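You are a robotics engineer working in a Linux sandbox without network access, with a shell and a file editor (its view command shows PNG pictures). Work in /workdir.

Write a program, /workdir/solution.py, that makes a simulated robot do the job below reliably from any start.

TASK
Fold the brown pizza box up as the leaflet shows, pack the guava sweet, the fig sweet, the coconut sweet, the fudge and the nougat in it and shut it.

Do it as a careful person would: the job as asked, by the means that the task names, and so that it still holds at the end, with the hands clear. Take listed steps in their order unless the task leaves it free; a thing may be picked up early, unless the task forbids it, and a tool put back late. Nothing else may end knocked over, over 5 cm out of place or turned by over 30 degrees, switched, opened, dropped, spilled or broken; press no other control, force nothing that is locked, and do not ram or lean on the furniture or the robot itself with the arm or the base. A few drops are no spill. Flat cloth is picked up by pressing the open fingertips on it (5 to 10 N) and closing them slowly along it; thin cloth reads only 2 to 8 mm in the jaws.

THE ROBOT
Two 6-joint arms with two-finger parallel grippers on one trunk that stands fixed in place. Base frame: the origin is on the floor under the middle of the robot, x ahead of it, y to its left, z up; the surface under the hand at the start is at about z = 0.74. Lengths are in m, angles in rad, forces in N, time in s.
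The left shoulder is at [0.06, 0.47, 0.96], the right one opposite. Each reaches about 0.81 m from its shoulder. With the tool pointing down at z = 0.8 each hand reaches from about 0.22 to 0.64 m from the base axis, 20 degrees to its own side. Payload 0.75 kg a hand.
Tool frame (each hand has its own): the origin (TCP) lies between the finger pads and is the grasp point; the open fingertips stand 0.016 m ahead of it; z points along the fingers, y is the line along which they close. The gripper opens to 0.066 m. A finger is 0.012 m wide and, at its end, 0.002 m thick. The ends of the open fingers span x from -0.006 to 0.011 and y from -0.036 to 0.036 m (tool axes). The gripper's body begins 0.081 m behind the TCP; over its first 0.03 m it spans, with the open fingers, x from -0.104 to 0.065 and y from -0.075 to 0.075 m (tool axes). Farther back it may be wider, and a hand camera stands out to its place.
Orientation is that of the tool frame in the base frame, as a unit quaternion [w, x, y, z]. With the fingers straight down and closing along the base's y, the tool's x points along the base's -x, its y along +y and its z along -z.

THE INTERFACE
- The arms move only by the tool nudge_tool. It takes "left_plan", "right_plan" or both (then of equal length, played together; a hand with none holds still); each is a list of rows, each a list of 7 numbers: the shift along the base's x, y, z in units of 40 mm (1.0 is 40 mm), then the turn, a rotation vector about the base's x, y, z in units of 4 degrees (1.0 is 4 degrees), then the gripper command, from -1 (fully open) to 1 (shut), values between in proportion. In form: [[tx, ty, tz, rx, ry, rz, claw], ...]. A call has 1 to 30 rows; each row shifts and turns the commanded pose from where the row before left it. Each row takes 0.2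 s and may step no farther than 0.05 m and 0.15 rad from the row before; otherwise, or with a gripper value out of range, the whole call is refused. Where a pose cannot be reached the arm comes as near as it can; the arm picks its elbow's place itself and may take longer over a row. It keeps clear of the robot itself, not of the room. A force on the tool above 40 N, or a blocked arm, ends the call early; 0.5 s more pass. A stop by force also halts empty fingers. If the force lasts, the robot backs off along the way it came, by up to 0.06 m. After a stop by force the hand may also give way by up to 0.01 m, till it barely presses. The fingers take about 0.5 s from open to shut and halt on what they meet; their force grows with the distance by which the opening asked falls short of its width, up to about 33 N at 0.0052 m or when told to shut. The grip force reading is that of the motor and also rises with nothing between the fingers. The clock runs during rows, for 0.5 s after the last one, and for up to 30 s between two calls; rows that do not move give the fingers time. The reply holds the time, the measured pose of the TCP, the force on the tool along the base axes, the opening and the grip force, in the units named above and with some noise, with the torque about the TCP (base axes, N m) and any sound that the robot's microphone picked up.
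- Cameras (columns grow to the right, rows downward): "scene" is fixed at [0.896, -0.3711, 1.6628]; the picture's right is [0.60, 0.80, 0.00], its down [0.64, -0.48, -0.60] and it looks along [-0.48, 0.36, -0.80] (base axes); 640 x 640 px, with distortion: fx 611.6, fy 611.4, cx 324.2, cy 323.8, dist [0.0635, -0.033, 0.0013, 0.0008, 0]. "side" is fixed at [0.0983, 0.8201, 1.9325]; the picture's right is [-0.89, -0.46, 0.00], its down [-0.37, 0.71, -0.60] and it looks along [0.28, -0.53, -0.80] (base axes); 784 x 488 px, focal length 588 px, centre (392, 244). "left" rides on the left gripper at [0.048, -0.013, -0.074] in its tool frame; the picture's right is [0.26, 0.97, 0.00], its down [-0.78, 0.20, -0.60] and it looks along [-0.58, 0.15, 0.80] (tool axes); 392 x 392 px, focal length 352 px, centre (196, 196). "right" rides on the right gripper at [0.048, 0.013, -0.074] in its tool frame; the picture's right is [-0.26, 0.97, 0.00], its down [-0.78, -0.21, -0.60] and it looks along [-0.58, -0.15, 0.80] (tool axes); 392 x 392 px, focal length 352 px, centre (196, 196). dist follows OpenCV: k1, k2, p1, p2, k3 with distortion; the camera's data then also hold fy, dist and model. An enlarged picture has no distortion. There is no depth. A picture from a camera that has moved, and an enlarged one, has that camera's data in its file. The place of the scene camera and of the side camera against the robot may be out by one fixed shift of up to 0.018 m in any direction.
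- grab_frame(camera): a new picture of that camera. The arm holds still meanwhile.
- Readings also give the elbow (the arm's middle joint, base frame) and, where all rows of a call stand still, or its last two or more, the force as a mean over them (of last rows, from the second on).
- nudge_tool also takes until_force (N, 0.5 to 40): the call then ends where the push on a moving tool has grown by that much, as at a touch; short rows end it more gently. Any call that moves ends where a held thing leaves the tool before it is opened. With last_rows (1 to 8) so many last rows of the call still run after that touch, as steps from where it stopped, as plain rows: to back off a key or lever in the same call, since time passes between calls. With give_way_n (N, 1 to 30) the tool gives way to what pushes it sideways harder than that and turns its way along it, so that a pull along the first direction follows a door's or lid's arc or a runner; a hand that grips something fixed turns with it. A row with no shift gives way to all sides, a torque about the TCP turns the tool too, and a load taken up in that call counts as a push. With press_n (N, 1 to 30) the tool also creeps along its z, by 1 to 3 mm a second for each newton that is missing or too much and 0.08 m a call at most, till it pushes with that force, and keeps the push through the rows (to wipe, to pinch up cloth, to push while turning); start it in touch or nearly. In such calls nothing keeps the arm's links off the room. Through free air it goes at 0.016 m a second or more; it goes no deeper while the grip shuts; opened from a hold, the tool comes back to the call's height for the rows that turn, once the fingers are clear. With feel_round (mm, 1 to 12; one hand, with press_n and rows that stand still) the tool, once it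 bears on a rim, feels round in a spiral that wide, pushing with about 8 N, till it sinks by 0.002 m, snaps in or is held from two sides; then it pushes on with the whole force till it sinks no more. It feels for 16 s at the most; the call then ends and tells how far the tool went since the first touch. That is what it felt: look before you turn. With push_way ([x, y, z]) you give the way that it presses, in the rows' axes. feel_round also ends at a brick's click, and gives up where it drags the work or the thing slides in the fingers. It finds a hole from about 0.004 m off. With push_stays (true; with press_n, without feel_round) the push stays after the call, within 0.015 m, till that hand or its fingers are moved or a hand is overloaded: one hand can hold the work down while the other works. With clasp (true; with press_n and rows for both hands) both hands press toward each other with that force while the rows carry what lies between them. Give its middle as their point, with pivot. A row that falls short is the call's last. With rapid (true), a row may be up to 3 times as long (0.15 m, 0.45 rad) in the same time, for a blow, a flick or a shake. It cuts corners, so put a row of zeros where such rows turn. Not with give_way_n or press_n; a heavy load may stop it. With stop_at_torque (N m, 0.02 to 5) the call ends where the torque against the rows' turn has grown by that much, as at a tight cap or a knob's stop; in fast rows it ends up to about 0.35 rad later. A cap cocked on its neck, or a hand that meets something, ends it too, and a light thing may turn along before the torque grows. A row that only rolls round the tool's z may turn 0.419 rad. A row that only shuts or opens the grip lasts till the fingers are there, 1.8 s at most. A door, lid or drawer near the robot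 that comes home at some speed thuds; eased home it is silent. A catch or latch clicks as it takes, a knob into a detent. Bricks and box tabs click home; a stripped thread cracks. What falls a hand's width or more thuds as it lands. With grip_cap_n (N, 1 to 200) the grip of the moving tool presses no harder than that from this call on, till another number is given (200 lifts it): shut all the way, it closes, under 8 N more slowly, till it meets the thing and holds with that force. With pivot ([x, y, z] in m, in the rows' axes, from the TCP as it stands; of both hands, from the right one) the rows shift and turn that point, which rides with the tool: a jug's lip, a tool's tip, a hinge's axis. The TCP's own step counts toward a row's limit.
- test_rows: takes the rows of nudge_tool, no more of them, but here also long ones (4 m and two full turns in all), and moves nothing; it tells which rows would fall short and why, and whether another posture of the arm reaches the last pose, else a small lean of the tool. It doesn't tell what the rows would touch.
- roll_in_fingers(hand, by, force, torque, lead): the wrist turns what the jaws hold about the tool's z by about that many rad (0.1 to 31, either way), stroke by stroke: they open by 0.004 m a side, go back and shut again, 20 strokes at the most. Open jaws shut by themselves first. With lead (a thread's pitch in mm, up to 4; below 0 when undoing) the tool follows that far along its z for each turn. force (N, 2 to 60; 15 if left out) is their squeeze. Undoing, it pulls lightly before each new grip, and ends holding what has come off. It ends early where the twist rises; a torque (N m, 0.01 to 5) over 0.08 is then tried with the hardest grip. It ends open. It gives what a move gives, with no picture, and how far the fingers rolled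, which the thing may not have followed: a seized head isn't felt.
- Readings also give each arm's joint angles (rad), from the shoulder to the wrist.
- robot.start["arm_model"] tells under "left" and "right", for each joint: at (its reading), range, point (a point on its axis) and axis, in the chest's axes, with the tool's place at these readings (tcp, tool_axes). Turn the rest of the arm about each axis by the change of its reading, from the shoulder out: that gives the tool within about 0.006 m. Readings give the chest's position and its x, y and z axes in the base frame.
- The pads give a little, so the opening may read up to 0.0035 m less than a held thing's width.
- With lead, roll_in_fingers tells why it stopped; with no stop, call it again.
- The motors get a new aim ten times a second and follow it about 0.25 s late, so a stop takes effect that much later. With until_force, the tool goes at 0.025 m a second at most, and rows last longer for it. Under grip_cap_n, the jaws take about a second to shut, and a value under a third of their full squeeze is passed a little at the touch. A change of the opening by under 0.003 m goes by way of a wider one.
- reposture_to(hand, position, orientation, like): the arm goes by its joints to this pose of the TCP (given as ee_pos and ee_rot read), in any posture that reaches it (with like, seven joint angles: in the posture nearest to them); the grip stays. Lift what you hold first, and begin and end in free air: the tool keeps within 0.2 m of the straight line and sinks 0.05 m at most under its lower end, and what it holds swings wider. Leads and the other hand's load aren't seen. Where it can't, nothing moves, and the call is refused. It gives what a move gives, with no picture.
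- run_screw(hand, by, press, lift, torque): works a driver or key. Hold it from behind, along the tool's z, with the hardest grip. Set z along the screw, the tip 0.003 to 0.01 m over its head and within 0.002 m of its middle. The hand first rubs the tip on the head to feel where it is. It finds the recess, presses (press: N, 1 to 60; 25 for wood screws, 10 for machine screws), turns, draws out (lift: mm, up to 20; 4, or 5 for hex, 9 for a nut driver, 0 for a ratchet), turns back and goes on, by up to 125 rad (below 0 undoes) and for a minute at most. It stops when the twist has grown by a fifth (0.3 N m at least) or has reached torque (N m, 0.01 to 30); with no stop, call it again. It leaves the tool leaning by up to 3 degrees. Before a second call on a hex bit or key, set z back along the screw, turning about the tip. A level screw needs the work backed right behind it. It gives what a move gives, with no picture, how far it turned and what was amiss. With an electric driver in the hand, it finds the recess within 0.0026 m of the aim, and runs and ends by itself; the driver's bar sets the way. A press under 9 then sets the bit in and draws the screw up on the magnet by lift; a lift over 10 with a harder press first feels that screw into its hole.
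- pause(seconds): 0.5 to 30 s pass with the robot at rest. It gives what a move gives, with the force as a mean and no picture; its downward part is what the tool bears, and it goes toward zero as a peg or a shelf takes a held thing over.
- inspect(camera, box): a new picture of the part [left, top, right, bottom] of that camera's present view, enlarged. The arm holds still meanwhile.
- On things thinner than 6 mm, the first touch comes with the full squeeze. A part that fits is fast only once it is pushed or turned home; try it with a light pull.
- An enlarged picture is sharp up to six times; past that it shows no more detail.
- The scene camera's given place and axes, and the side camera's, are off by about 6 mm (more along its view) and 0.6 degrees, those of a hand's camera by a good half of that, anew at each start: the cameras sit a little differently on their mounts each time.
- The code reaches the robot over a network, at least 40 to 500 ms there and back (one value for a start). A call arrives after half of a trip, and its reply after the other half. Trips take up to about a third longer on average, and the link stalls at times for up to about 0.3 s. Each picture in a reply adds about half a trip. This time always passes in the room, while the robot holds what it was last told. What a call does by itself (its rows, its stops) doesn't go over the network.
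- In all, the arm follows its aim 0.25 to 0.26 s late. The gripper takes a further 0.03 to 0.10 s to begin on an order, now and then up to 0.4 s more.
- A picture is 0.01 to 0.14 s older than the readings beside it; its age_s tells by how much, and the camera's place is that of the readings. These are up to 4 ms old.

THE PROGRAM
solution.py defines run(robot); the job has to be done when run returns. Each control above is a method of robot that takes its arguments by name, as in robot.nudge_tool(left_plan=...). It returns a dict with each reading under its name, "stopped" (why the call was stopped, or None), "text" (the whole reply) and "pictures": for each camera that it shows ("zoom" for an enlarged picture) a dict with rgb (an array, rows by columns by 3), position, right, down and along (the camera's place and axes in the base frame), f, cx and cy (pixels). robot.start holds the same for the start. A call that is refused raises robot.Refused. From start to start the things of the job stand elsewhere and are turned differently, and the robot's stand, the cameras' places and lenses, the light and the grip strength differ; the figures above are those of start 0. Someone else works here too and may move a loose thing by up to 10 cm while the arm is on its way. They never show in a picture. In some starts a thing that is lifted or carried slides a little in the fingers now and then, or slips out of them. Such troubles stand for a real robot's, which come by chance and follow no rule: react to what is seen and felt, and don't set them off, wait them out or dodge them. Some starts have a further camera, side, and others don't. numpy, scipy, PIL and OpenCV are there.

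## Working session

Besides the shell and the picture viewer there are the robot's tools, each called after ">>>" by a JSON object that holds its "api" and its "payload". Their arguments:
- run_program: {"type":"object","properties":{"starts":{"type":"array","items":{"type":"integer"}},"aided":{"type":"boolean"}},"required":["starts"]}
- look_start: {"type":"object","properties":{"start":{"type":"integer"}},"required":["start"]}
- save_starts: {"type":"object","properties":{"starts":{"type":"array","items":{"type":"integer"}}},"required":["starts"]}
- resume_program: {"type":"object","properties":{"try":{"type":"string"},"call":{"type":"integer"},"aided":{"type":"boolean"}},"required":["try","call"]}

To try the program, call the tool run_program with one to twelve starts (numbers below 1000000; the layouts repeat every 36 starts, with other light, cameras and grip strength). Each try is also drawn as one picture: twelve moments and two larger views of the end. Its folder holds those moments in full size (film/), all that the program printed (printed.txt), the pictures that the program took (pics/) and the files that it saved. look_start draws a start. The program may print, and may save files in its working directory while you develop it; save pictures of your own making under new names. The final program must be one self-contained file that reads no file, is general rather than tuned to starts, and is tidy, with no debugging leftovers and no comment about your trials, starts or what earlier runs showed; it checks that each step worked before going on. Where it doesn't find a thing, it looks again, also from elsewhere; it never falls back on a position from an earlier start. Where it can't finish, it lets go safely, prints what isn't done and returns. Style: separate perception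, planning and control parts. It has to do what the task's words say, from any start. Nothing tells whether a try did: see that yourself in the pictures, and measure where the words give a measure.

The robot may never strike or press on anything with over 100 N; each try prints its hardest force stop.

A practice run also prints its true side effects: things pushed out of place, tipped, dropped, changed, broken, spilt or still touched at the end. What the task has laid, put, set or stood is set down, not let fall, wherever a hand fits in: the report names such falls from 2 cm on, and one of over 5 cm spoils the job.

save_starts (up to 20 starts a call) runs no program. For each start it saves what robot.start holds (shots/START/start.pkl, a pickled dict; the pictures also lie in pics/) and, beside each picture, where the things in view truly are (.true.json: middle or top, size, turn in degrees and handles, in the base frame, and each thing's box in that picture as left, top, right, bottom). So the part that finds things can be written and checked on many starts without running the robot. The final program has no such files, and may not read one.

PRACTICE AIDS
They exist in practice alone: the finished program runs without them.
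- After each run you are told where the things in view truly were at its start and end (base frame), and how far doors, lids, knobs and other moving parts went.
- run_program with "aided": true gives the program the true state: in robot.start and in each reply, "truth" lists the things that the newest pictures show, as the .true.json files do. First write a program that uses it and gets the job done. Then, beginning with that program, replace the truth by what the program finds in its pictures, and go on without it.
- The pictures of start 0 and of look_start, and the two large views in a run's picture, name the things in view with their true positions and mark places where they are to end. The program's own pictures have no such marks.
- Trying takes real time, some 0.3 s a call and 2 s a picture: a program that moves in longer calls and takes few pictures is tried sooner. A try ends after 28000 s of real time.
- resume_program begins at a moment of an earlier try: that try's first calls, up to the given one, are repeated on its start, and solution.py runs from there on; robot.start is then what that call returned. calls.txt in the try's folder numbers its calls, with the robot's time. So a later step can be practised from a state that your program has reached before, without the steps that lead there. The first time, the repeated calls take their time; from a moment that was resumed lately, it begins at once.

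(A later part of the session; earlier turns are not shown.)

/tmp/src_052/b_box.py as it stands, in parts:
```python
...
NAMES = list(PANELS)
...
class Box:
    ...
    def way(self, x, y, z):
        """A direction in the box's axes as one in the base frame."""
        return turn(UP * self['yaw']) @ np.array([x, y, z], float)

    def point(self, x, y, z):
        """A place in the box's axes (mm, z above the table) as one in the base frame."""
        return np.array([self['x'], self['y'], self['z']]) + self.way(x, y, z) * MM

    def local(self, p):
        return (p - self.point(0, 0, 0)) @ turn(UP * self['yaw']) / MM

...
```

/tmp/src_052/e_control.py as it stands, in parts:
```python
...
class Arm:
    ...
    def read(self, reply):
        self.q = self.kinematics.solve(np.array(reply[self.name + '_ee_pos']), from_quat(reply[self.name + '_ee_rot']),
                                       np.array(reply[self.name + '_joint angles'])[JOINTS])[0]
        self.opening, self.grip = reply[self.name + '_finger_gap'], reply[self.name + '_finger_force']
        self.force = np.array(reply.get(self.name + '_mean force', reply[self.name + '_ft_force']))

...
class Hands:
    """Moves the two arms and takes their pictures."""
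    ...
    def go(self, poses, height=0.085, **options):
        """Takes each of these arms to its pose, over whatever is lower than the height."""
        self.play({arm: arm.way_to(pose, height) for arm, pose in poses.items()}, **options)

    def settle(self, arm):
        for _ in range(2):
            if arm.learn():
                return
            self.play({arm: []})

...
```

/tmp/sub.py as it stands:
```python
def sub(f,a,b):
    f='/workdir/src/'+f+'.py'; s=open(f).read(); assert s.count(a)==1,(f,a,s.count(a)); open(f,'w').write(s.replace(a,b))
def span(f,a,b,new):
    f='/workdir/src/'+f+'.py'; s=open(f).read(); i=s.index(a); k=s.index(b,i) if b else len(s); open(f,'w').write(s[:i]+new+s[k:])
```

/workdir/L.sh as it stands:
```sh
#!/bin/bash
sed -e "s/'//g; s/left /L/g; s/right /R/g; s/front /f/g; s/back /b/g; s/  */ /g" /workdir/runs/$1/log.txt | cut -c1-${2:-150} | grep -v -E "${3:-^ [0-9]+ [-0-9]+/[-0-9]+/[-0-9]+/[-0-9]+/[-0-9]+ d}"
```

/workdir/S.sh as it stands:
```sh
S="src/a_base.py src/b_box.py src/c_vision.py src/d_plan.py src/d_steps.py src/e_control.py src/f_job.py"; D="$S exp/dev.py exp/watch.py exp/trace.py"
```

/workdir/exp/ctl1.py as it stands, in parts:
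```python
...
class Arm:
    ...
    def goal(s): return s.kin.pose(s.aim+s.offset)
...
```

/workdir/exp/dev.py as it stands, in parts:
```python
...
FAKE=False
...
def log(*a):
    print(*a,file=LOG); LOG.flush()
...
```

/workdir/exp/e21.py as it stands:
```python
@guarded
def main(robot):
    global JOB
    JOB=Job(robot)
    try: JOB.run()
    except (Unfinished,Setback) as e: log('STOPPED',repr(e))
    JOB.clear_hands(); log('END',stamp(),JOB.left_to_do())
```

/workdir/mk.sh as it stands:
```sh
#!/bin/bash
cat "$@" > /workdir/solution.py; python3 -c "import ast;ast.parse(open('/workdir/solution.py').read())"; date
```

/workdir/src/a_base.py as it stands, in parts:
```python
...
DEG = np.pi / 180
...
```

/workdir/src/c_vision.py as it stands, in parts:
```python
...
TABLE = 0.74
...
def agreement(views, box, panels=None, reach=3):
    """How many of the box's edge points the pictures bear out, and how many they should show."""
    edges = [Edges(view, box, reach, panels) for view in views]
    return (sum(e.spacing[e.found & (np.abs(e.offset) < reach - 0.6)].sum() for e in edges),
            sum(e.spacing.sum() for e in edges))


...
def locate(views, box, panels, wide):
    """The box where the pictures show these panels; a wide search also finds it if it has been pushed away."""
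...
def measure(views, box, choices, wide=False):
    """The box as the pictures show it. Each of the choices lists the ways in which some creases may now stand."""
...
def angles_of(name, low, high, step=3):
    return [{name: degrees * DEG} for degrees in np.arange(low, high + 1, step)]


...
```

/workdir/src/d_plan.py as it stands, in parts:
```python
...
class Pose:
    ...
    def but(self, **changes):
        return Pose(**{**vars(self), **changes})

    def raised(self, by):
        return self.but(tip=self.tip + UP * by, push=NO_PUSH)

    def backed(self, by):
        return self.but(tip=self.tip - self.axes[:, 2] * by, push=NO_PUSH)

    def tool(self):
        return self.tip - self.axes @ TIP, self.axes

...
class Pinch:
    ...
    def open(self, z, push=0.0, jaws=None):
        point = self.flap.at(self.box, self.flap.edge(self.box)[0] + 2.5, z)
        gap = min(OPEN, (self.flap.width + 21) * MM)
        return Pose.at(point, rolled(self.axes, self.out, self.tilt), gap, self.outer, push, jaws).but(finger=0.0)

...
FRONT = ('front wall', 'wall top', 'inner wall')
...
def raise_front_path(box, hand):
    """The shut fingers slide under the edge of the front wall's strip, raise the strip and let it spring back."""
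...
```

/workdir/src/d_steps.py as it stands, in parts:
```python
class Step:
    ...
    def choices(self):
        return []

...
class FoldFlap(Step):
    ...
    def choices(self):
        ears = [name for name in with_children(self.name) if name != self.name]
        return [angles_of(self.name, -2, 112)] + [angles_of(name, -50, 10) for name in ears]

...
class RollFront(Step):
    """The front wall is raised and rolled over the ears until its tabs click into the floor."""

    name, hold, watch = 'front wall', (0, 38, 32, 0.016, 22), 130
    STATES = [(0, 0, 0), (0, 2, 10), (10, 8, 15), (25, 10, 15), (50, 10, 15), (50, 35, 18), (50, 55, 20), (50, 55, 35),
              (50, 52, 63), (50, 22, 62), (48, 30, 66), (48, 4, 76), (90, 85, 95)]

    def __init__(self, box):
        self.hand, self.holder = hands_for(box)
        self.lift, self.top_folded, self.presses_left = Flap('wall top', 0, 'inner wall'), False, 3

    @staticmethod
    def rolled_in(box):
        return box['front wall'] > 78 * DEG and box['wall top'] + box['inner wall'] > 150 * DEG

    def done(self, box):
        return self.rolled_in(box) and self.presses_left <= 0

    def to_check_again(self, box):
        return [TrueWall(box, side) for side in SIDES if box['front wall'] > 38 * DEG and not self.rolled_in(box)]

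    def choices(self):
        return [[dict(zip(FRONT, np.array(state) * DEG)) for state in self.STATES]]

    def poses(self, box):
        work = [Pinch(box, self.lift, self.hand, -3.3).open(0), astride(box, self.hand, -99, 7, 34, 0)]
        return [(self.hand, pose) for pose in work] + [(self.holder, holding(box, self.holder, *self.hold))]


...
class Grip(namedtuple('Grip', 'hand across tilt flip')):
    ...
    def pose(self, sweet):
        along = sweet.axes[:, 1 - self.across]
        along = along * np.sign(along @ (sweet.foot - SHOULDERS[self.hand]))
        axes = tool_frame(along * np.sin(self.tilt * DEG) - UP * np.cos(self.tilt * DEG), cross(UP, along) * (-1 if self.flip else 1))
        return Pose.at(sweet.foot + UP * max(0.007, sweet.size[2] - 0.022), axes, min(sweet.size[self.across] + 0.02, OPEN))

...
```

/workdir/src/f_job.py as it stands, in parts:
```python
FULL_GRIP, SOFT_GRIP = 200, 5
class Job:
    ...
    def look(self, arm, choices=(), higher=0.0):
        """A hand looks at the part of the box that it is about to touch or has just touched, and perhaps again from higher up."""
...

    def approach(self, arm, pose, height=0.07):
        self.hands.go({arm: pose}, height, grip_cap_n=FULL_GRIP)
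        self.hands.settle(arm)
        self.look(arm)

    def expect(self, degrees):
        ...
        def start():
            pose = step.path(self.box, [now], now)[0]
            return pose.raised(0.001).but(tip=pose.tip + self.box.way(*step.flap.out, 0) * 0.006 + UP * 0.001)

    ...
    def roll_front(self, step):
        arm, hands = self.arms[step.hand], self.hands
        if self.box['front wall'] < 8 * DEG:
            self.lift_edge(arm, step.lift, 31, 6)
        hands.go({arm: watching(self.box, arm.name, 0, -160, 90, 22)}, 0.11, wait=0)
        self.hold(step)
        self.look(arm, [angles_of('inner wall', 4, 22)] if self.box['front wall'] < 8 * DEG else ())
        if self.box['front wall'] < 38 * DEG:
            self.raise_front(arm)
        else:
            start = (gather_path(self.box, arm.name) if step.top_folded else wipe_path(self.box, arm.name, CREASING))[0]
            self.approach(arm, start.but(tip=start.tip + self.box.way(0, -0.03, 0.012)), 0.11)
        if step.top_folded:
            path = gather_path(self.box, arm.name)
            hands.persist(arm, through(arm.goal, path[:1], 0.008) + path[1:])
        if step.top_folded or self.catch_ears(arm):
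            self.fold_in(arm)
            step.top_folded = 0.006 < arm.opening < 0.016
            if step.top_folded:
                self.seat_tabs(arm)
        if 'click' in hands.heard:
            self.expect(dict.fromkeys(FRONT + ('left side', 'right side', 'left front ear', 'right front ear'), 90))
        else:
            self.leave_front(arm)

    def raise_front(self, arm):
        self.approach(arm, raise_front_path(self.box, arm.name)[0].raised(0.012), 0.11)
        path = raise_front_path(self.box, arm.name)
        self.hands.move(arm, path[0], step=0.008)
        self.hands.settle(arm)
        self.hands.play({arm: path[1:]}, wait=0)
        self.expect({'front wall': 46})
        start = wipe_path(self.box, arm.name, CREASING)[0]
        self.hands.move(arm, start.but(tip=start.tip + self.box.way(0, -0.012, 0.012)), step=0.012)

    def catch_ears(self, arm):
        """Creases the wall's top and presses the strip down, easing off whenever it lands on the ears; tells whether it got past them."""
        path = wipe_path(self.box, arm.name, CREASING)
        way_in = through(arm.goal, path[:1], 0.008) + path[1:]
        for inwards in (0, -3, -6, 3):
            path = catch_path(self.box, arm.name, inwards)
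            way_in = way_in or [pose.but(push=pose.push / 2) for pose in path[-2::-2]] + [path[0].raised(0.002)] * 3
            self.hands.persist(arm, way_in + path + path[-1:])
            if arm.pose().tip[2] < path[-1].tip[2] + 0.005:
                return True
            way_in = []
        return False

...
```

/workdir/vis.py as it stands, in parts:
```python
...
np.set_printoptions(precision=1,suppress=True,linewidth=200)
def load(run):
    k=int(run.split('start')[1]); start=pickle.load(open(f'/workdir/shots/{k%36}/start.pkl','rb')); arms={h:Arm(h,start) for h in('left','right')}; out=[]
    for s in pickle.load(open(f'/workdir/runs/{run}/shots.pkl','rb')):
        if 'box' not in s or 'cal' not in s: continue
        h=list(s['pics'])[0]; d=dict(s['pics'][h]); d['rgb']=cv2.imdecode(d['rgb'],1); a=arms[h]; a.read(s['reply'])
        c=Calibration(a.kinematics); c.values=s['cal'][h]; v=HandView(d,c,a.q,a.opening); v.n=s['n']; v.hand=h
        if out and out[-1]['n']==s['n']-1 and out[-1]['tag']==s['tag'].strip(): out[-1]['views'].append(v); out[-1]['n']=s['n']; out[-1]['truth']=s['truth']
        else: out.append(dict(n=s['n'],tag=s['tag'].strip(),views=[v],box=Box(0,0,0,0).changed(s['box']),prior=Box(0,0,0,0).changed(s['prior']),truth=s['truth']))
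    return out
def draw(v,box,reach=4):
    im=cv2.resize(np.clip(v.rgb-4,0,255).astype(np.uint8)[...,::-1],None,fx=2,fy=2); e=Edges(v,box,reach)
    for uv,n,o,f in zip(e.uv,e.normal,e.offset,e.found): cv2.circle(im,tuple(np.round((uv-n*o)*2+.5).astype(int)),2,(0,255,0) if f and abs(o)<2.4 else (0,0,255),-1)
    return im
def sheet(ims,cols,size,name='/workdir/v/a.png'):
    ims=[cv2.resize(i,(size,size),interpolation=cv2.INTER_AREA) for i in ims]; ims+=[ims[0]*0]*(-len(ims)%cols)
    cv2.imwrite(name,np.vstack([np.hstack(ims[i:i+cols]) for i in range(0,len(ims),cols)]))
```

```bash
cd /workdir; python3 - <<'EOF'
s=open('vis.py').read()
s=s.replace("def load(run):","def load(run,lo=0,hi=10**6):").replace("if 'box' not in s or 'cal' not in s: continue","if 'box' not in s or 'cal' not in s or not lo<=s['n']<=hi: continue")
open('vis.py','w').write(s)
EOF
cat > /tmp/c1.py <<'EOF'
exec(open('/workdir/vis.py').read())
import sys
RUNS='032_start0 032_start22 032_start30 032_start9 033_start36 033_start45 033_start48 033_start58 033_start65 033_start66 039_start101 039_start81 039_start84 039_start94 040_start39 040_start49 040_start53 040_start57 045_start43 045_start50 045_start52 045_start62 054_start119 054_start133 054_start140 054_start142'.split()
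def stage(run):
    st=pickle.load(open(f'/workdir/runs/{run}/state.pkl','rb')); s0=st[min(st)]; off=np.array([s0['job']['box']['values'][k] for k in 'xy'])-s0['truth']['box']['centre'][:2]
    marks=[(l.split()[1:-1],int(l.split()[-1])) for l in open(f'/workdir/runs/{run}/log.txt') if l.startswith('MARK')]
    ears=[n for m,n in marks if m[0]=='Tuck']
    if len(ears)<4: return off,[]
    a=[n for m,n in marks if m[0]=='True'][:2]; a=max(a+ears); b=min([n for m,n in marks if m[0]=='Roll']+[a+200])
    return off,load(run,a-1,b)
def err(box,g,off): return box.local(np.array(g['truth']['box']['centre'])+np.r_[off,0])[:2]
if __name__=='__main__' and len(sys.argv)>1:
  for run in RUNS[int(sys.argv[1])::2]:
    off,G=stage(run); out=[]
    for g in G:
        T=g['truth']; tip=g['box'].local(g['views'][0].tool[0]); y,z=tip[1:]
        kind='O' if g['tag']=='overview' else 'v' if g['tag']!='look' else 'W' if y<-300 else 'A' if y<-195 else 'p' if z<35 and y<-150 else 'P' if y>-110 else 'h' if z>100 else 'l'
        if kind in 'vlh': continue
        out.append('%s%.1f'%(kind,err(g['box'],g,off)[1])+('*' if T.get('front wall',{'now':0})['now']>30 else ''))
    print(run,' '.join(out),flush=True)
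EOF
(python3 /tmp/c1.py 0 > /tmp/o0.txt 2>&1 & python3 /tmp/c1.py 1 > /tmp/o1.txt 2>&1; wait); cat /tmp/o0.txt /tmp/o1.txt | cut -c1-200
```

```text
032_start0 
032_start30 O1.2 p0.4 W0.0 P4.9* O-0.2*
033_start36 O1.3 O1.3 p2.5 p2.7 W1.6 P-0.6* O0.0*
033_start48 
033_start65 O2.3 p1.2 p0.8 p0.9 W0.0 O1.8* W-0.9* O1.3* O5.9* O4.1* W3.3* O4.7* O4.3* O1.4* O2.8* O0.5* W4.5*
039_start101 O2.0 p0.3 W4.4 O0.6*
039_start84 O-0.4 p1.5 p1.0 p0.4 W-0.5 O-2.3*
040_start39 O-0.4 p1.6 p0.9 p1.1 W1.8 O-0.7*
040_start53 O-0.9 p0.8 p0.9 p0.9 W-2.2 O-0.3 W-1.3 O-0.6* W-2.2* O-0.1* W-0.9* O0.1* W-2.8* O0.9* W-2.6* O-0.1* W0.6* O-0.0*
045_start43 O0.8 p0.7 W0.5 O1.0* O-0.0* O0.0* O0.9* W-5.7* P-0.3* O-0.3*
045_start52 O-0.3 p0.6 W-1.8 P-1.0* O-1.0*
054_start119 O-2.7 p-0.1 p-0.1 p-0.5 W-2.8 A-2.0 O0.4* O-2.0* P-3.2* O-2.5* O-2.4* W-11.1* A-11.1* O-2.3* O-2.3* O-2.4* W-8.5* O-2.5* O-2.4* O-2.6* W-12.1* A-12.1* O-2.4* O-2.0* O-2.3* W-9.2* A-9.2* O
054_start140 O-1.1 p-0.4 p-0.3 W-0.9 A-1.2 P-1.6* O-1.2*
032_start22 
032_start9 
033_start45 O0.5 p0.1 p0.6 p0.2 W2.8 O1.1* O0.8* O1.3* O0.9* W-1.7* O2.3* O0.3* O1.8* O0.9* O2.2* W-2.8* O0.8* W-2.3* O1.9* O0.4* O0.9* O2.0* W-2.1*
033_start58 O-0.3 p-1.0 W0.7 P-2.9* O-1.6*
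033_start66 O1.2 p1.8 p2.2 p1.5 W3.0 O1.3* W2.5* O1.4* O0.6* O1.7* W-5.9* O0.3* O-0.5* O0.6* O0.4* O1.2* W-6.5* O1.4* O-0.7* O-0.6* W4.1* O-0.2* O-1.0* O-0.8* W2.8*
039_start81 O0.5 p0.9 O0.7 p0.4 O1.2 W2.8 O0.5* W1.3* O-0.3* W10.9* O-0.1* W-7.8* O-0.8* W7.6* O0.9*
039_start94 O-0.8 p-0.8 W-0.7 P-2.9* O-3.2*
040_start49 O-0.6 p0.9 p0.2 p0.6 W0.3 O-0.4 W-1.0 O-2.4* W-7.0* O-2.0* W-7.5* O-2.8* W-1.3* O-1.8* W-1.5* O-1.9* W-2.3* O-2.8*
040_start57 O0.6 p0.1 p0.2 W1.8 P-2.0* O0.1*
045_start50 O0.7 p0.2 W3.6 O-0.3* O-0.2* O-0.3* W3.6* O1.2* O-0.1* O-0.3* O-0.0* W6.9* O-0.2* O-0.3* O-0.3* W5.5* O0.1* O-0.4* O-0.2* W4.6* O1.0* O0.3* O0.5* W2.1* O0.4* O-0.2* O-0.1* W2.1*
045_start62 O-0.6 p0.8 W0.6 O-0.1* O-1.7* O-2.1* W-2.9* P-2.1* O-2.1*
054_start133 O-0.4 p0.9 W2.4 A2.4 P-2.6* O-1.5*
054_start142 O2.0 p2.0 p1.2 W4.9 A4.9 O-0.0* O-0.0* P-9.2* O-0.8* P-9.8* O-1.0* O-0.7* W0.0* A0.0* O0.2* P-0.8* O-0.5*
```

```bash
cd /workdir; cat > /tmp/c2.py <<'EOF'
import sys; A=sys.argv[1]; sys.argv=sys.argv[:1]
exec(open('/tmp/c1.py').read())
for run in RUNS[int(A)::2]:
    off,G=stage(run); out=[]; prev=None
    for g in G:
        T=g['truth']; tip=g['box'].local(g['views'][0].tool[0]); y,z=tip[1:]
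        if g['tag']=='look' and y<-300 and prev is not None:
            box=prev['box']; ch=[angles_of('inner wall', 4, 22)] if box['front wall']<8*DEG else RollFront(box).choices()
            b=measure(g['views'],box,ch); f,e=agreement(g['views'],b)
            b2=locate(g['views'],box,[n for n in NAMES if n not in FRONT],False)
            out.append('[%.1f→%.1f B%.1f %.2f%s]'%(err(box,g,off)[1],err(b,g,off)[1],err(b2,g,off)[1],(f+5)/e,' iw %.0f→%.0f(%.0f)'%(box['inner wall']/DEG,b['inner wall']/DEG,T['inner wall']['now']) if box['front wall']<8*DEG else ''))
        if g['tag'] in('look','overview'): prev=g
    print(run,' '.join(out),flush=True)
EOF
(python3 /tmp/c2.py 0 > /tmp/o0.txt 2>&1 & python3 /tmp/c2.py 1 > /tmp/o1.txt 2>&1; wait); cat /tmp/o0.txt /tmp/o1.txt | cut -c1-250
```

```text
032_start0 
032_start30 [1.3→-0.2 B-0.2 0.74 iw 13→13(13)]
033_start36 [1.9→0.1 B0.5 0.72 iw 13→11(11)]
033_start48 
033_start65 [0.6→-2.0 B-2.4 0.55 iw 22→19(23)] [1.8→-9.4 B-7.3 0.62] [3.0→2.2 B2.4 0.44] [0.5→1.5 B0.2 0.53]
039_start101 [1.1→-2.4 B-3.2 0.51 iw 10→4(10)]
039_start84 [0.8→-1.2 B-1.9 0.63 iw 11→10(10)]
040_start39 [0.9→2.3 B2.6 0.63 iw 11→11(9)]
040_start53 [0.3→-4.5 B-4.6 0.61 iw 10→7(8)] [-0.3→-2.3 B-3.0 0.62 iw 10→9(10)] [-0.6→-3.2 B-2.1 0.64] [-1.1→-2.3 B-3.1 0.67] [0.1→-1.3 B-0.1 0.56] [-0.1→-2.3 B-2.9 0.62] [-0.1→0.7 B0.1 0.43]
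045_start43 [0.3→0.6 B-0.3 0.74 iw 10→9(9)] [-0.1→-9.4 B-9.4 0.56]
045_start52 [0.1→-1.9 B-2.2 0.77 iw 10→9(9)]
054_start119 [-0.0→-3.5 B-3.4 0.74 iw 16→14(14)] [-2.4→-10.9 B-11.1 0.63] [-2.4→-8.9 B-7.4 0.69] [-2.6→-8.3 B-7.3 0.75] [-2.3→-8.6 B-7.1 0.66] [-1.6→-9.1 B-7.8 0.71] [-0.2→-5.8 B-6.3 0.73]
054_start140 [-0.2→-0.8 B-1.0 0.74 iw 15→15(15)]
032_start22 
032_start9 
033_start45 [-0.3→2.0 B1.4 0.55 iw 23→22(22)] [0.9→0.3 B1.9 0.54] [2.2→-1.5 B-2.6 0.51] [-0.2→-1.2 B-0.2 0.35] [2.0→-2.0 B-3.1 0.53]
033_start58 [-1.3→-0.4 B-1.2 0.65 iw 12→10(11)]
033_start66 [1.7→2.4 B2.3 0.67 iw 24→24(22)] [1.2→3.5 B2.8 0.65] [1.7→-8.2 B-7.0 0.66] [1.2→-11.5 B-9.8 0.61] [-0.6→-11.5 B-10.4 0.60] [-0.8→-7.7 B-8.3 0.68]
039_start81 [1.2→2.0 B1.1 0.58 iw 10→9(12)] [0.5→7.5 B7.3 0.40] [-0.3→7.1 B7.1 0.39] [-0.1→7.9 B6.5 0.48] [0.2→4.5 B6.6 0.60]
039_start94 [-1.6→-1.0 B-1.3 0.78 iw 10→10(10)]
040_start49 [0.3→-2.1 B-1.9 0.68 iw 10→8(9)] [-1.4→-2.2 B-2.1 0.68 iw 10→8(11)] [-2.4→-3.1 B-2.2 0.63] [-4.0→-3.8 B-2.9 0.77] [-2.8→-2.4 B-2.8 0.80] [-1.8→-2.0 B-2.7 0.77] [-2.9→-1.3 B-2.4 0.76]
040_start57 [0.0→2.8 B2.9 0.64 iw 11→12(10)]
045_start50 [-0.4→3.6 B3.0 0.69 iw 10→12(10)] [-0.3→7.3 B6.7 0.70] [-0.0→7.3 B6.7 0.62] [-0.3→5.9 B5.2 0.58] [2.8→6.2 B6.0 0.59] [0.5→5.9 B5.6 0.61] [0.9→5.1 B4.7 0.59]
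045_start62 [0.3→0.6 B0.7 0.74 iw 12→10(9)] [-2.1→-2.1 B0.8 0.72]
054_start133 [1.3→2.3 B2.3 0.73 iw 10→9(10)]
054_start142 [0.9→5.4 B5.2 0.69 iw 16→15(15)] [-0.7→7.2 B6.7 0.54]
```

```bash
cd /workdir; cat > /tmp/ed4.py <<'EOF'
exec(open('/tmp/sub.py').read())
sub('f_job','''    def approach(self, arm, pose, height=0.07):
        self.hands.go({arm: pose}, height, grip_cap_n=FULL_GRIP)
        self.hands.settle(arm)
        self.look(arm)
''','''    def confirm(self, arm):
        """A hand makes sure that the box has not been moved, from where it sees too little to correct a few millimetres."""
        before = self.box
        self.look(arm)
        if np.linalg.norm(self.box.point(0, 0, 0) - before.point(0, 0, 0)) < 0.015:
            self.box = before

    def arrive(self, arm, pose, height):
        self.hands.go({arm: pose}, height, grip_cap_n=FULL_GRIP)
        self.hands.settle(arm)

    def approach(self, arm, pose, height=0.07):
        self.arrive(arm, pose, height)
        self.look(arm)
''')
sub('f_job',"""        self.look(arm, [angles_of('inner wall', 4, 22)] if self.box['front wall'] < 8 * DEG else ())
""","""        self.confirm(arm)
""")
sub('f_job',"""            self.approach(arm, start.but(tip=start.tip + self.box.way(0, -0.03, 0.012)), 0.11)
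""","""            self.arrive(arm, start.but(tip=start.tip + self.box.way(0, -0.03, 0.012)), 0.11)
            self.confirm(arm)
""")
sub('f_job',"""        self.approach(arm, raise_front_path(self.box, arm.name)[0].raised(0.012), 0.11)
""","""        self.arrive(arm, raise_front_path(self.box, arm.name)[0].raised(0.012), 0.11)
        self.confirm(arm)
""")
sub('f_job',"for inwards in (0, -3, -6, 3):","for inwards in (0, -3, 3, -6):")
sub('d_steps',"""(50, 10, 15), (50, 35, 18), (50, 55, 20), (50, 55, 35),
              (50, 52, 63), (50, 22, 62), (48, 30, 66), (48, 4, 76), (90, 85, 95)]""","""(50, 10, 15), (50, 35, 18), (50, 30, 35), (50, 55, 20),
              (50, 55, 35), (50, 52, 63), (50, 40, 67), (50, 22, 62), (48, 30, 66), (48, 4, 76), (90, 85, 95)]""")
EOF
python3 /tmp/ed4.py; grep -n "settle" src/f_job.py; ./L.sh 054_start142 150 | sed -n 1,200p | grep -n -i -E "look|wing|Fold" | head -60
```

```text
138:        self.hands.settle(arm)
238:        self.hands.settle(arm)
264:        self.hands.settle(arm)
306:        self.hands.settle(arm)
377:        self.hands.settle(arm)
387:        self.hands.settle(arm)
398:        self.hands.settle(arm)
411:        hands.settle(front)
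465:            self.hands.settle(arm)
484:        self.hands.settle(arm)
515:                self.hands.settle(arm)
12: look LS 19(13)
14:MARK Fold Lside 96
16: look RS -1(0)
18: look RS 10(10)
21: look RS 17(16)
23:MARK Fold Rside 147
38: look IW 7(8)
40: look IW 16(15)
41: look IW 14(15)
59: 303 fold_ 87/73/81/91/92/90/90 d [1.6 0. ] g32.5 [-67.3 4.5] [-99.8 4.4] F [ 5. -5. 5.] dz-2.6
60: 304 fold_ 90/71/109/88/92/90/90 d [1.6 1. ] g8.2 [-87.7 4.6] [-95.9 4.6] F [-5. 7. -4.] dz-1.4
79: look LLW 0(0)
81: look LLW -2(0)
83: look LLW -2(0)
85: look LLW 0(0)
87: look LLW -0(1)
89: look LLW 13(14)
90: SETBACK #408 t889 out of reach [fold_flap, hold]
95: look LLW 16(18)
97:MARK Fold Llid wing 446
101: look RLW 16(16)
103:MARK Fold Rlid wing 475
105: look LF 16(13)
107:MARK Fold lid flap 498
132: LID swing #621 t1364 0/28/57/101/99 lid@ [164. 121.] at 355,27,181 err -0,2,-1 fl58
```

```bash
cd /workdir; ./L.sh 054_start142 150 | sed -n 70,98p; sed -n 230,240p src/f_job.py; sed -n 370,400p src/f_job.py;  sed -n 510,517p src/f_job.py
```

```text
 314 leave 90/79/100/89/91/90/90 d [2.6 0. ] g65.7 [-103. 117.1] [-158.6 82.1] F [-4. 3. -3.] dz2.1
 rolled 90/79/100
 ov #317 t713 at 385,38,180 err 1,0,-0 sh0.65 FW 89(90) WT 85(79) IW 95(100)
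 TEXT #322 heard: click, click
 ov #325 t726 at 385,38,180 err 2,-0,-0 sh0.63 FW 90(89) WT 85(83) IW 94(96)
MARK Roll fwall 325
 drag to at 378,50,180 err 2,-2,0
 ov #333 t739 at 378,49,180 err 1,-0,-0 sh0.69 
 roll F20 push 27
 look LLW 0(0)
 roll F19 push 27
 look LLW -2(0)
 roll F20 push 27
 look LLW -2(0)
 roll F18 push 27
 look LLW 0(0)
 roll F19 push 27
 look LLW -0(1)
 roll F19 push 27
 look LLW 13(14)
 SETBACK #408 t889 out of reach [fold_flap, hold]
 ov #414 t896 at 387,36,181 err 1,1,-1 sh0.73 LLW 11(14)
 drag to at 378,50,180 err 4,-4,-1
 ov #421 t909 at 376,52,181 err 1,-0,-0 sh0.69 
 roll F19 push 27
 look LLW 16(18)
 ov #446 t967 at 376,53,176 err 1,0,-1 sh0.66 LLW 100(102)
MARK Fold Llid wing 446
 drag to at 378,50,180 err 2,0,0

        def start():
            pose = step.path(self.box, [now], now)[0]
            return pose.raised(0.001).but(tip=pose.tip + self.box.way(*step.flap.out, 0) * 0.006 + UP * 0.001)

        self.hands.go({arm: start().raised(0.05)}, 0.07, wait=0)
        self.hold(step)
        self.hands.move(arm, start())
        self.hands.settle(arm)
        self.look(arm)
        path, rest = step.path(self.box, between(now, step.goal, 7), now), set_after(step.goal)
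        free = arm.goal.but(gap=0.04)
        self.hands.play({arm: [free] * 3 + through(free, [free.backed(0.04)], 0.015)}, grip_cap_n=FULL_GRIP, wait=0)
        self.box = lid_at(self.box, 18)

    def back_front(self, step):
        arm, stop = self.arms[step.holder], backing(self.box, step.holder)
        self.hands.go({arm: stop.backed(0.02)}, 0.1)
        self.hands.settle(arm)
        self.hands.move(arm, stop, step=0.01)

    def swing_lid(self, step):
        """One hand pushes the lid nearly shut and lets it spring back, so that it stays about upright."""
        arm, now = self.arms[step.hand], lid_angle(self.box)
        path = lid_swing_path(self.box, arm.name, np.r_[between(now - 4, step.AJAR, 5), [step.AJAR] * 4, between(step.AJAR, 75, 12)])
        first, last = (pose.but(tip=pose.tip + self.box.way(0, 0.03, 0), push=NO_PUSH) for pose in (path[0], path[-1]))
        self.back_front(step)
        self.hands.go({arm: first}, first.tip[2] - TABLE + 0.08)
        self.hands.settle(arm)
        self.box = self.box.changed(lid_state(50, 28))
        self.hands.play({arm: through(first, path[:1], 0.01) + path + through(path[-1], [last, last.raised(0.03)])}, wait=0)

    def hold_ajar(self, step):
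        """The open rear hand brings the lid down until it is ajar; gives the way by which that hand came."""
        arm, first = self.arms[step.hand], min(lid_angle(self.box), 100) - 5
        path = [fork_pose(self.box, arm.name, degrees) for degrees in between(first, step.AJAR, 4)]
        outside = path[0].but(tip=path[0].tip + self.box.way(0, 0.045 + 0.11 * np.cos(first * DEG), 0), push=NO_PUSH)
        self.back_front(step)
        self.hands.go({arm: outside}, 0.26)
        self.hands.settle(arm)
        self.hands.play({arm: through(outside, path[:1], 0.015) + path})
        self.box = lid_at(self.box, step.AJAR)
            try:
                if Pack.holds(self.box, placed):
                    placed = target = self.follow_box(grip, placed)
                pose = grip.pose(placed).but(gap=0.0)
                self.hands.go({arm: pose.raised(0.035)}, 0.075)
                self.hands.settle(arm)
                self.hands.move(arm, pose, step=0.008)
                break
```

```bash
cd /workdir; sed -n 334,350p runs/054_start142/calls.txt | cut -c1-260; grep -h -B1 -E "look (LLW|RLW|LF|LS|RS|IW)" runs/045_*/log.txt runs/054_*/log.txt runs/04[6-9]_*/log.txt runs/05[01]_*/log.txt | grep -v "^--" | tr '\n' ' ' | sed 's/  */ /g' | fold -w 200
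```

```text
334 743.8 s nudge_tool
335 745.4 s nudge_tool
336 747.0 s nudge_tool
337 747.3 s grab_frame
338 749.0 s nudge_tool
339 754.8 s nudge_tool
340 756.7 s nudge_tool
341 758.9 s nudge_tool
342 760.3 s nudge_tool
343 762.7 s nudge_tool
344 763.0 s grab_frame
345 765.5 s nudge_tool
346 765.8 s grab_frame
347 768.7 s nudge_tool
348 769.0 s grab_frame
349 770.7 s nudge_tool
350 776.5 s nudge_tool
 roll F24 push 27 look LS 18(12) roll F30 push 24 look RS 9(9) STOP #106 row 3 (left hand): the force on the tool passed its limit at 40 N (the rea look RS 16(17) STOP #199 row 2 (left hand): the forc
e on the tool passed its limit at 45 N (the rea look IW 10(9) look IW 9(9) roll F21 push 27 look LLW 4(14) roll F22 push 27 look LLW 19(19) roll F29 push 25 look RLW 1(7) STOP #334 row 3 (right hand):
 the force on the tool passed its limit at 47 N (the re look RLW 21(19) STOP #359 row 3 (right hand): the force on the tool passed its limit at 46 N (the re look LF 15(16) roll F24 push 27 look LS 12(
11) STOP #151 row 3 (left hand): the force on the tool passed its limit at 45 N (the rea look RS 1(0) roll F28 push 22 look RS 15(14) roll F32 push 23 look IW 10(10) look IW 12(10) roll F21 push 27 lo
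ok LS 12(10) roll F26 push 27 look RS 13(12) roll F29 push 25 look IW 10(9) look IW 9(9) roll F19 push 27 look LLW 10(14) roll F18 push 27 look LLW 19(22) STOP #281 row 3 (right hand): the force on th
e tool passed its limit at 45 N (the re look RLW 16(14) roll F27 push 27 look LF 19(16) roll F25 push 27 look LS 14(12) roll F33 push 22 look RS 14(14) STOP #197 row 3 (left hand): the force on the to
ol passed its limit at 42 N (the rea look IW 12(9) look IW 10(9) STOP #254 row 7 (right hand): the force on the tool passed its limit at 40 N (the re look LLW 16(13) roll F31 push 23 look RLW 20(17) S
TOP #303 row 2 (right hand): the force on the tool passed its limit at 45 N (the re look LF 16(14) roll F25 push 27 look LS 15(10) STOP #161 row 2 (left hand): the force on the tool passed its limit a
t 43 N (the rea look RS 12(13) MARK True right side 239 look IW -1(-0) roll F21 push 27 look IW 7(8) STOP #271 row 3 (left hand): the force on the tool passed its limit at 45 N (the rea look IW 16(14)
 look IW 14(14) roll F23 push 27 look LS 12(12) STOP #114 row 3 (left hand): the force on the tool passed its limit at 40 N (the rea look RS 12(12) roll F29 push 25 look IW 10(10) look IW 9(10) roll F
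18 push 27 look LLW 10(12) roll F20 push 27 look LLW 14(20) roll F24 push 27 look RLW 19(15) roll F21 push 27 look LF 22(14) roll F20 push 27 look LS 6(6) roll F20 push 27 look LS 15(13) roll F28 push
 26 look RS 13(12) roll F29 push 25 look IW 8(8) roll F29 push 25 look IW 15(15) look IW 15(15) roll F18 push 27 look LLW -2(1) STOP #259 row 7 (right hand): the force on the tool passed its limit at 
40 N (the re look LLW -2(11) roll F18 push 24 look LLW 22(16) roll F29 push 25 look RLW 18(16) roll F27 push 27 look LF 1(13) roll F27 push 27 look LS 19(13) STOP #102 row 1 (left hand): the force on 
the tool passed its limit at 42 N (the rea look RS -1(0) roll F27 push 23 look RS 10(10) STOP #129 row 3 (left hand): the force on the tool passed its limit at 40 N (the rea look RS 17(16) roll F26 pu
sh 27 look IW 7(8) roll F26 push 27 look IW 16(15) look IW 14(15) roll F20 push 27 look LLW 0(0) roll F19 push 27 look LLW -2(0) roll F20 push 27 look LLW -2(0) roll F18 push 27 look LLW 0(0) roll F19
 push 27 look LLW -0(1) roll F19 push 27 look LLW 13(14) roll F19 push 27 look LLW 16(18) roll F31 push 24 look RLW 16(16) roll F17 push 27 look LF 16(13) roll F30 push 24 look IW 7(10) roll F22 push 
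27 look IW 18(15) 268 -1 0/1/15/87/88/88/91 d [ 0.7 -1.3] g63.4 [-350.1 114.2] [-350.6 114.6] F [-5. 0. -2.] H [41.6 5.9] [-3. -2. 24.] look IW 16(15) roll F29 push 25 look IW 10(10) 257 -1 -0/1/10/87
/88/88/91 d [ 0.6 -1. ] g66.0 [-349.4 117.1] [-349.4 117.9] F [-5. 0. -2.] H [38.9 6.3] [-5. -7. 23.] look IW 11(10) roll F31 push 23 look IW 8(10) roll F21 push 27 look IW 18(17) look IW 17(17) STOP 
#250 row 2 (left hand): the force on the tool passed its limit at 44 N (the rea look IW 10(9) look IW 12(9) roll F31 push 23 look IW 10(9) look IW 11(9) roll F30 push 24 look IW 8(9) roll F23 push 27 
look IW 16(16) look IW 16(16) 
```

```bash
cd /workdir; cat > /tmp/c3.py <<'EOF'
exec(open('/workdir/vis.py').read())
G=load('054_start142',333,425); ims=[]
off=None
for g in G:
    if g['tag']=='look':
        v=g['views'][0]; T=g['truth']['box']; print(g['n'],len(g['views']),g['box'].local(v.tool[0]).round(1),(g['box'].point(0,0,0)*1000).round(1),(np.array(T['centre'])*1000).round(1),T['yaw'],round(g['box']['yaw']/DEG,1))
        if g['box'].local(v.tool[0])[2]<40: ims.append(draw(v,g['box']))
sheet(ims,4,450)
EOF
python3 /tmp/c3.py
```

```text
337 1 [-100.   251.7   23.5] [377.8  48.8 739.1] [386.  51. 742.] -180.0 179.8
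344 1 [-97.3 252.2  60.7] [379.9  47.5 739.1] [388.  49. 742.] -180.0 180.2
346 1 [-99.1 250.5 131.7] [379.9  47.5 739.1] [388.  49. 742.] -180.0 180.2
348 1 [-100.1  251.1   25.4] [379.8  46.6 739.1] [388.  49. 742.] -180.0 180.2
355 1 [-93.  253.2  60.9] [383.7  45.7 739.1] [392.  46. 742.] -179.0 181.0
357 1 [-93.7 252.4 132.7] [383.7  45.7 739.1] [392.  46. 742.] -179.0 181.0
359 1 [-101.2  251.5   23.8] [383.8  45.4 739.1] [392.  46. 742.] -179.0 181.0
366 1 [-96.8 251.1  63. ] [386.2  43.9 739.1] [394.  45. 742.] -179.0 181.3
368 1 [-95.9 251.2 130.3] [386.2  43.9 739.1] [394.  45. 742.] -179.0 181.3
372 1 [-101.2  251.9   26. ] [386.   43.9 739.1] [394.  45. 742.] -179.0 181.4
379 1 [-98.8 248.3  67.8] [387.7  40.9 739.1] [396.  42. 742.] -178.0 181.6
381 1 [-97.9 248.4 134.4] [387.7  40.9 739.1] [396.  42. 742.] -178.0 181.6
385 1 [-99.3 252.7  23.6] [387.5  40.7 739.1] [396.  42. 742.] -178.0 181.6
392 1 [-96.5 251.   62.7] [390.1  38.4 739.1] [398.  39. 742.] -178.0 182.0
394 1 [-97.  250.8 133.2] [390.1  38.4 739.1] [398.  39. 742.] -178.0 182.0
398 1 [-100.2  252.2   25.8] [390.3  38.4 739.1] [398.  39. 742.] -178.0 182.0
405 1 [-107.7  248.3   65.9] [386.8  36.6 739.1] [395.  37. 742.] -178.0 181.4
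407 1 [-107.9  248.9  134.8] [386.8  36.6 739.1] [395.  37. 742.] -178.0 181.4
425 1 [-97.2 253.   24.3] [375.7  52.5 739.1] [384.  54. 742.] -178.0 181.4
```

View /workdir/v/a.png

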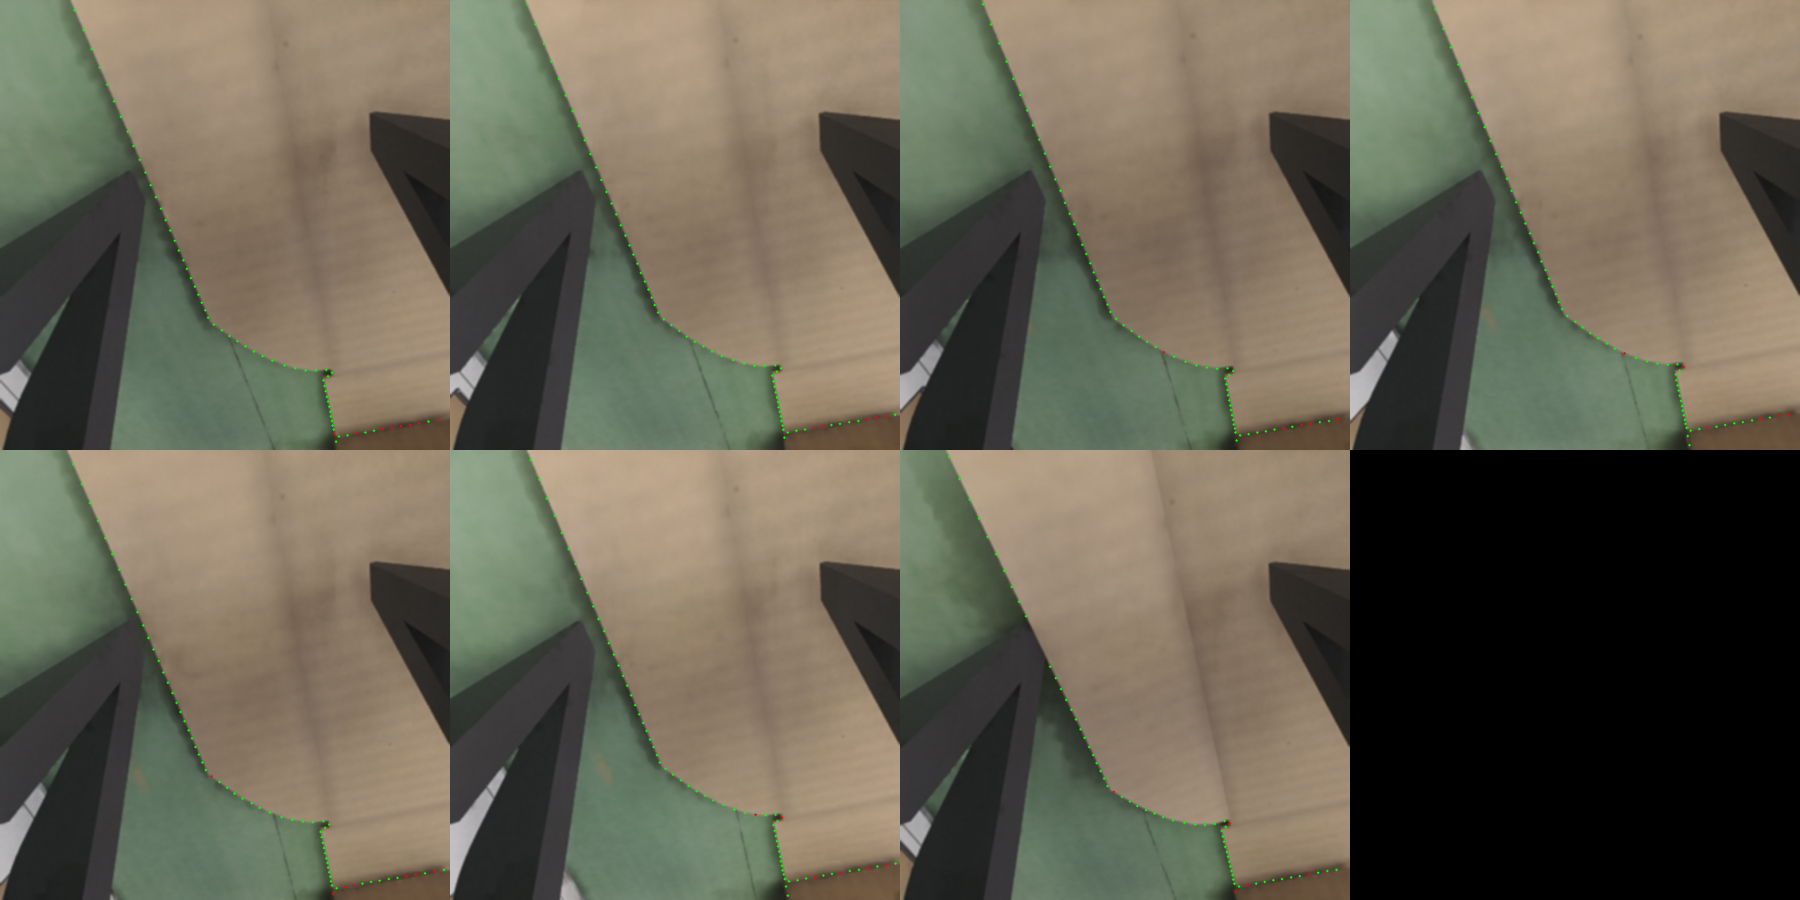

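```bash
cd /workdir; ./L.sh 054_start119 130 | sed -n 1,48p
```

```text
SURVEY #39 t66 at 344,-85,168 err -0,-2,-0
 gua 315,254,15 h26 err 2,-2,-3 | fig 229,226,31 h28 err 2,-0,-0 | coc 788,638,163 h54 err 357,404,-43 | fud 532,-191,157 h24 err 
MARK survey 39
 sight #41 t77 gua 316,253,17 h26 err 3,-2,-1 l 1 0 
 put gua 420,420,0 h26 err 3,-2,0 unseen
 sight #54 t101 fig 231,226,30 h28 err 4,-0,-1 l 1 -35 
 put fig 360,510,0 h28 err 4,0,0 unseen
 sight #69 t129 fud 532,-190,157 h24 err -0,0,-0 r 1 0 
 put fud 420,-450,0 h24 err -1,0,0 unseen
 ov #83 t154 at 344,-85,168 err -0,0,-0 sh0.91 
 drag to at 390,50,180 err 17,35,11
 ov #89 t166 at 374,14,169 err 1,-1,-0 sh0.90 
 drag to at 390,50,180 err 9,10,9
 ov #96 t179 at 382,38,171 err 1,-1,-0 sh0.88 
 drag to at 390,50,180 err 7,1,8
 ov #104 t191 at 381,45,171 err 1,-2,-1 sh0.89 
 drag to at 390,50,180 err 7,2,8
 ov #112 t203 at 383,45,171 err 1,-2,-1 sh0.89 
 drag to at 390,50,180 err 6,0,8
 ov #119 t214 at 385,48,172 err 1,-2,0 sh0.89 
 drag to at 390,50,180 err 6,-3,7
 ov #127 t226 at 386,48,172 err 1,-2,-1 sh0.88 
 roll F25 push 27
 look LS 15(10)
 ov #152 t280 at 383,52,174 err 1,-2,-1 sh0.86 LS 85(86) LFE -13(-14) LBE -12(-14)
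MARK Fold Lside 152
 roll F29 push 25
 STOP #161 row 2 (Lhand): the force on the tool passed its limit at 43 N (the rea
 look RS 12(13)
 ov #179 t337 at 390,50,174 err 1,-2,0 sh0.79 RS 86(89) RFE -23(-24) RBE -26(-24)
MARK Fold Rside 179
 ov #189 t360 at 390,53,175 err 1,-1,-0 sh0.73 LS 72(73) LBE 74(85)
MARK Tuck Lbear 189
 ov #199 t383 at 389,54,174 err 1,-1,-1 sh0.76 RS 76(79) RBE 83(85)
MARK Tuck Rbear 199
 ov #207 t402 at 391,53,174 err 1,-2,-0 sh0.72 LS 73(75) LFE 85(88)
MARK Tuck Lfear 207
 ov #216 t424 at 390,52,174 err 1,-1,0 sh0.74 RS 74(78) RFE 91(90)
MARK Tuck Rfear 216
 ov #227 t447 at 389,51,174 err 1,-2,0 sh0.71 LS 83(84)
MARK True Lside 227
 ov #239 t469 at 388,49,174 err 0,-3,0 sh0.64 RS 87(89)
MARK True Rside 239
 look IW -1(-0)
 roll F21 push 27
 look IW 7(8)
 roll F28 push 25
 STOP #271 row 3 (Lhand): the force on the tool passed its limit at 45 N (the rea
```

```bash
cd /workdir; for r in runs/03[239]_* runs/04[05]_* runs/054_*; do echo $(basename $r) $(grep -E "^SURVEY|drag to" $r/log.txt | sed -E 's/SURVEY #[0-9]+ t[0-9]+ at ([^ ]*).*/\1/; s/ drag to at ([^ ]*) err (.*)/→\1(\2)/'); done | cut -c1-230
```

```text
032_start0 455,51,186 →394,60,180(-13,3,-4) →394,60,180(1,2,-3)
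032_start22 451,-37,-2 →394,-60,-0(-10,-2,0)
032_start30 334,23,183 →390,20,180(15,1,-2) →390,20,180(3,3,0) →378,50,180(-2,3,0) →378,50,180(-4,1,2) →358,30,180(-4,-5,2)
032_start9 429,94,175 →394,60,180(-10,-5,3)
033_start36 453,52,186 →390,50,180(-10,0,-3) →394,40,180(1,1,-3) →378,50,180(-1,-4,-1) →378,50,180(1,-3,1) →378,50,180(-2,-1,0) →378,50,180(-1,0,-1) →378,50,180(0,0,-1) →378,50,180(2,0,-1) →378,50,180(-3,-2,0) →378,50,180(0,1,-1) 
033_start45 429,93,175 →390,50,180(-10,-5,3) →390,50,180(-5,1,2) →378,90,180(5,-3,16) →378,90,180(2,-0,11) →378,90,180(-1,1,7) →378,130,180(4,-4,13) →378,140,180(2,-2,8) →378,140,180(-6,-2,13) →382,140,180(-1,2,7) →378,140,180(-2,
033_start48 463,-7,183 →394,50,180(-11,2,0) →394,50,180(-2,-1,1)
033_start58 451,-36,-2 →390,-50,-0(-8,1,0) →394,-40,-0(0,-1,0) →378,-50,-0(0,5,-1) →378,-50,0(2,1,-1) →374,-20,-0(-1,-3,0)
033_start65 362,17,173 →382,40,180(-1,-0,3) →386,90,180(-1,2,0) →362,80,180(-2,2,0) →374,130,180(2,4,2) →374,140,180(-13,4,8) →374,140,180(-8,4,4)
033_start66 334,24,183 →394,30,180(11,4,-1) →378,70,180(-9,-3,10) →382,70,180(-1,0,5) →378,110,180(-6,-1,12) →378,110,180(0,-1,6) →378,140,180(-5,0,10) →378,140,180(0,-2,6) →378,140,180(2,-2,8) →378,140,180(0,-4,10) →378,140,180(-
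039_start101 360,16,173 →382,120,180(-2,3,2) →382,120,180(-1,2,-1) →354,90,180(-4,3,1) →378,80,180(-1,-1,1) →342,40,180(2,3,-1)
039_start81 429,94,175 →390,50,180(-7,-1,3)
039_start84 463,-7,183 →418,90,180(-11,7,-2) →414,20,180(-5,-3,-1) →414,20,180(0,1,0) →418,80,180(-3,-10,0) →410,0,180(0,4,0)
039_start94 451,-37,-2 →390,-50,-0(-9,1,0) →378,-50,-0(-2,2,-1) →378,-50,-0(-4,5,-1) →358,-30,-0(1,-3,0)
040_start39 380,116,172 →390,50,180(1,-5,4) →394,40,180(-1,-1,0) →342,40,180(2,3,-4)
040_start49 333,63,145 →390,50,180(-36,-3,14) →390,50,180(-22,2,8) →390,50,180(-16,-1,6) →390,50,180(-12,1,4) →390,50,180(-4,-3,2)
040_start53 431,71,182 →390,50,180(-4,2,1)
040_start57 384,39,177 →394,40,180(-2,2,0) →378,50,180(3,-2,-1) →378,50,180(-0,-1,0) →358,30,180(-3,1,-1)
045_start43 328,75,162 →390,50,180(4,2,7) →378,50,180(-1,-9,1) →378,60,180(-0,-1,1) →358,30,180(4,3,0)
045_start50 484,48,155 →390,50,180(-33,-1,12) →390,50,180(-21,2,9) →390,50,180(-15,2,5) →390,50,180(-7,-1,3) →390,50,180(-5,-0,1)
045_start52 355,12,184 →394,10,180(6,-1,-5) →378,50,180(-3,-10,-2) →382,60,180(0,-3,0) →358,30,180(1,2,-2)
045_start62 441,28,169 →390,50,180(-15,-2,5) →390,50,180(-8,-0,4) →390,50,180(-7,-1,3) →378,50,180(0,-9,0) →374,20,180(1,3,0)
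054_start119 344,-85,168 →390,50,180(17,35,11) →390,50,180(9,10,9) →390,50,180(7,1,8) →390,50,180(7,2,8) →390,50,180(6,0,8) →390,50,180(6,-3,7)
054_start133 336,157,168 →382,130,180(4,3,9) →382,130,180(5,1,8) →390,50,180(-1,-6,3) →390,60,180(0,-6,1) →358,30,180(1,5,-1)
054_start140 327,99,196 →390,50,180(11,-5,-7) →394,40,180(1,-1,-3) →378,50,180(-1,-7,-1) →378,50,180(-1,1,-1) →358,30,180(-0,2,-3)
054_start142 439,168,162 →390,50,180(-21,-21,9) →390,50,180(-4,2,3) →378,50,180(2,-2,0) →378,50,180(4,-4,-1) →378,50,180(2,0,0) →358,30,180(5,5,-1)
```

```bash
cd /workdir; cat > /tmp/ed5.py <<'EOF'
exec(open('/tmp/sub.py').read())
sub('f_job',"""        self.hands.go({arm: stop.backed(0.02)}, 0.1)
        self.hands.settle(arm)
""","""        self.arrive(arm, stop.backed(0.02), 0.1)
""")
sub('f_job',"""        self.hands.go({arm: first}, first.tip[2] - TABLE + 0.08)
        self.hands.settle(arm)
""","""        self.arrive(arm, first, first.tip[2] - TABLE + 0.08)
""")
sub('f_job',"""        self.hands.go({arm: outside}, 0.26)
        self.hands.settle(arm)
""","""        self.arrive(arm, outside, 0.26)
""")
EOF
python3 /tmp/ed5.py; cat > exp/e28.py <<'EOF'
_send2=Hands.send
def send(s,plans,**k):
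    import traceback
    names=[f.name for f in traceback.extract_stack()]
    try: _send2(s,plans,**k)
    finally:
        if 'drag' in names and 'go' not in names and not FAKE:
            log('    drag',SPY.n,*[(a.name[0],(a.pose().tip*1000).round(1),((a.pose().tip-a.goal.tip)*1000).round(1),a.force.round()) for a in s.arms.values()])
Hands.send=send
EOF
. ./S.sh; ./mk.sh $D exp/e21.py exp/e28.py; cat allfake.sh; LEAF=0.62 ./allfake.sh 14 22; tail -n 3 /tmp/f14.txt /tmp/f22.txt
```

```text
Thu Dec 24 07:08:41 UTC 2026
#!/bin/bash
# dry-runs layouts with the leaflet where it truly is
cd /workdir; export OMP_NUM_THREADS=1 OPENBLAS_NUM_THREADS=1
for k in "$@"; do echo $k; done | xargs -P $(nproc) -I{} sh -c 'V=1 python3 fake.py {} > /tmp/f{}.txt 2>&1'
==> /tmp/f14.txt <==
MARK Shut lid 236
END #237 t701 []
time 700.6999999999999 calls 237

==> /tmp/f22.txt <==
MARK Shut lid 219
END #220 t658 []
time 658.4000000000001 calls 220
```

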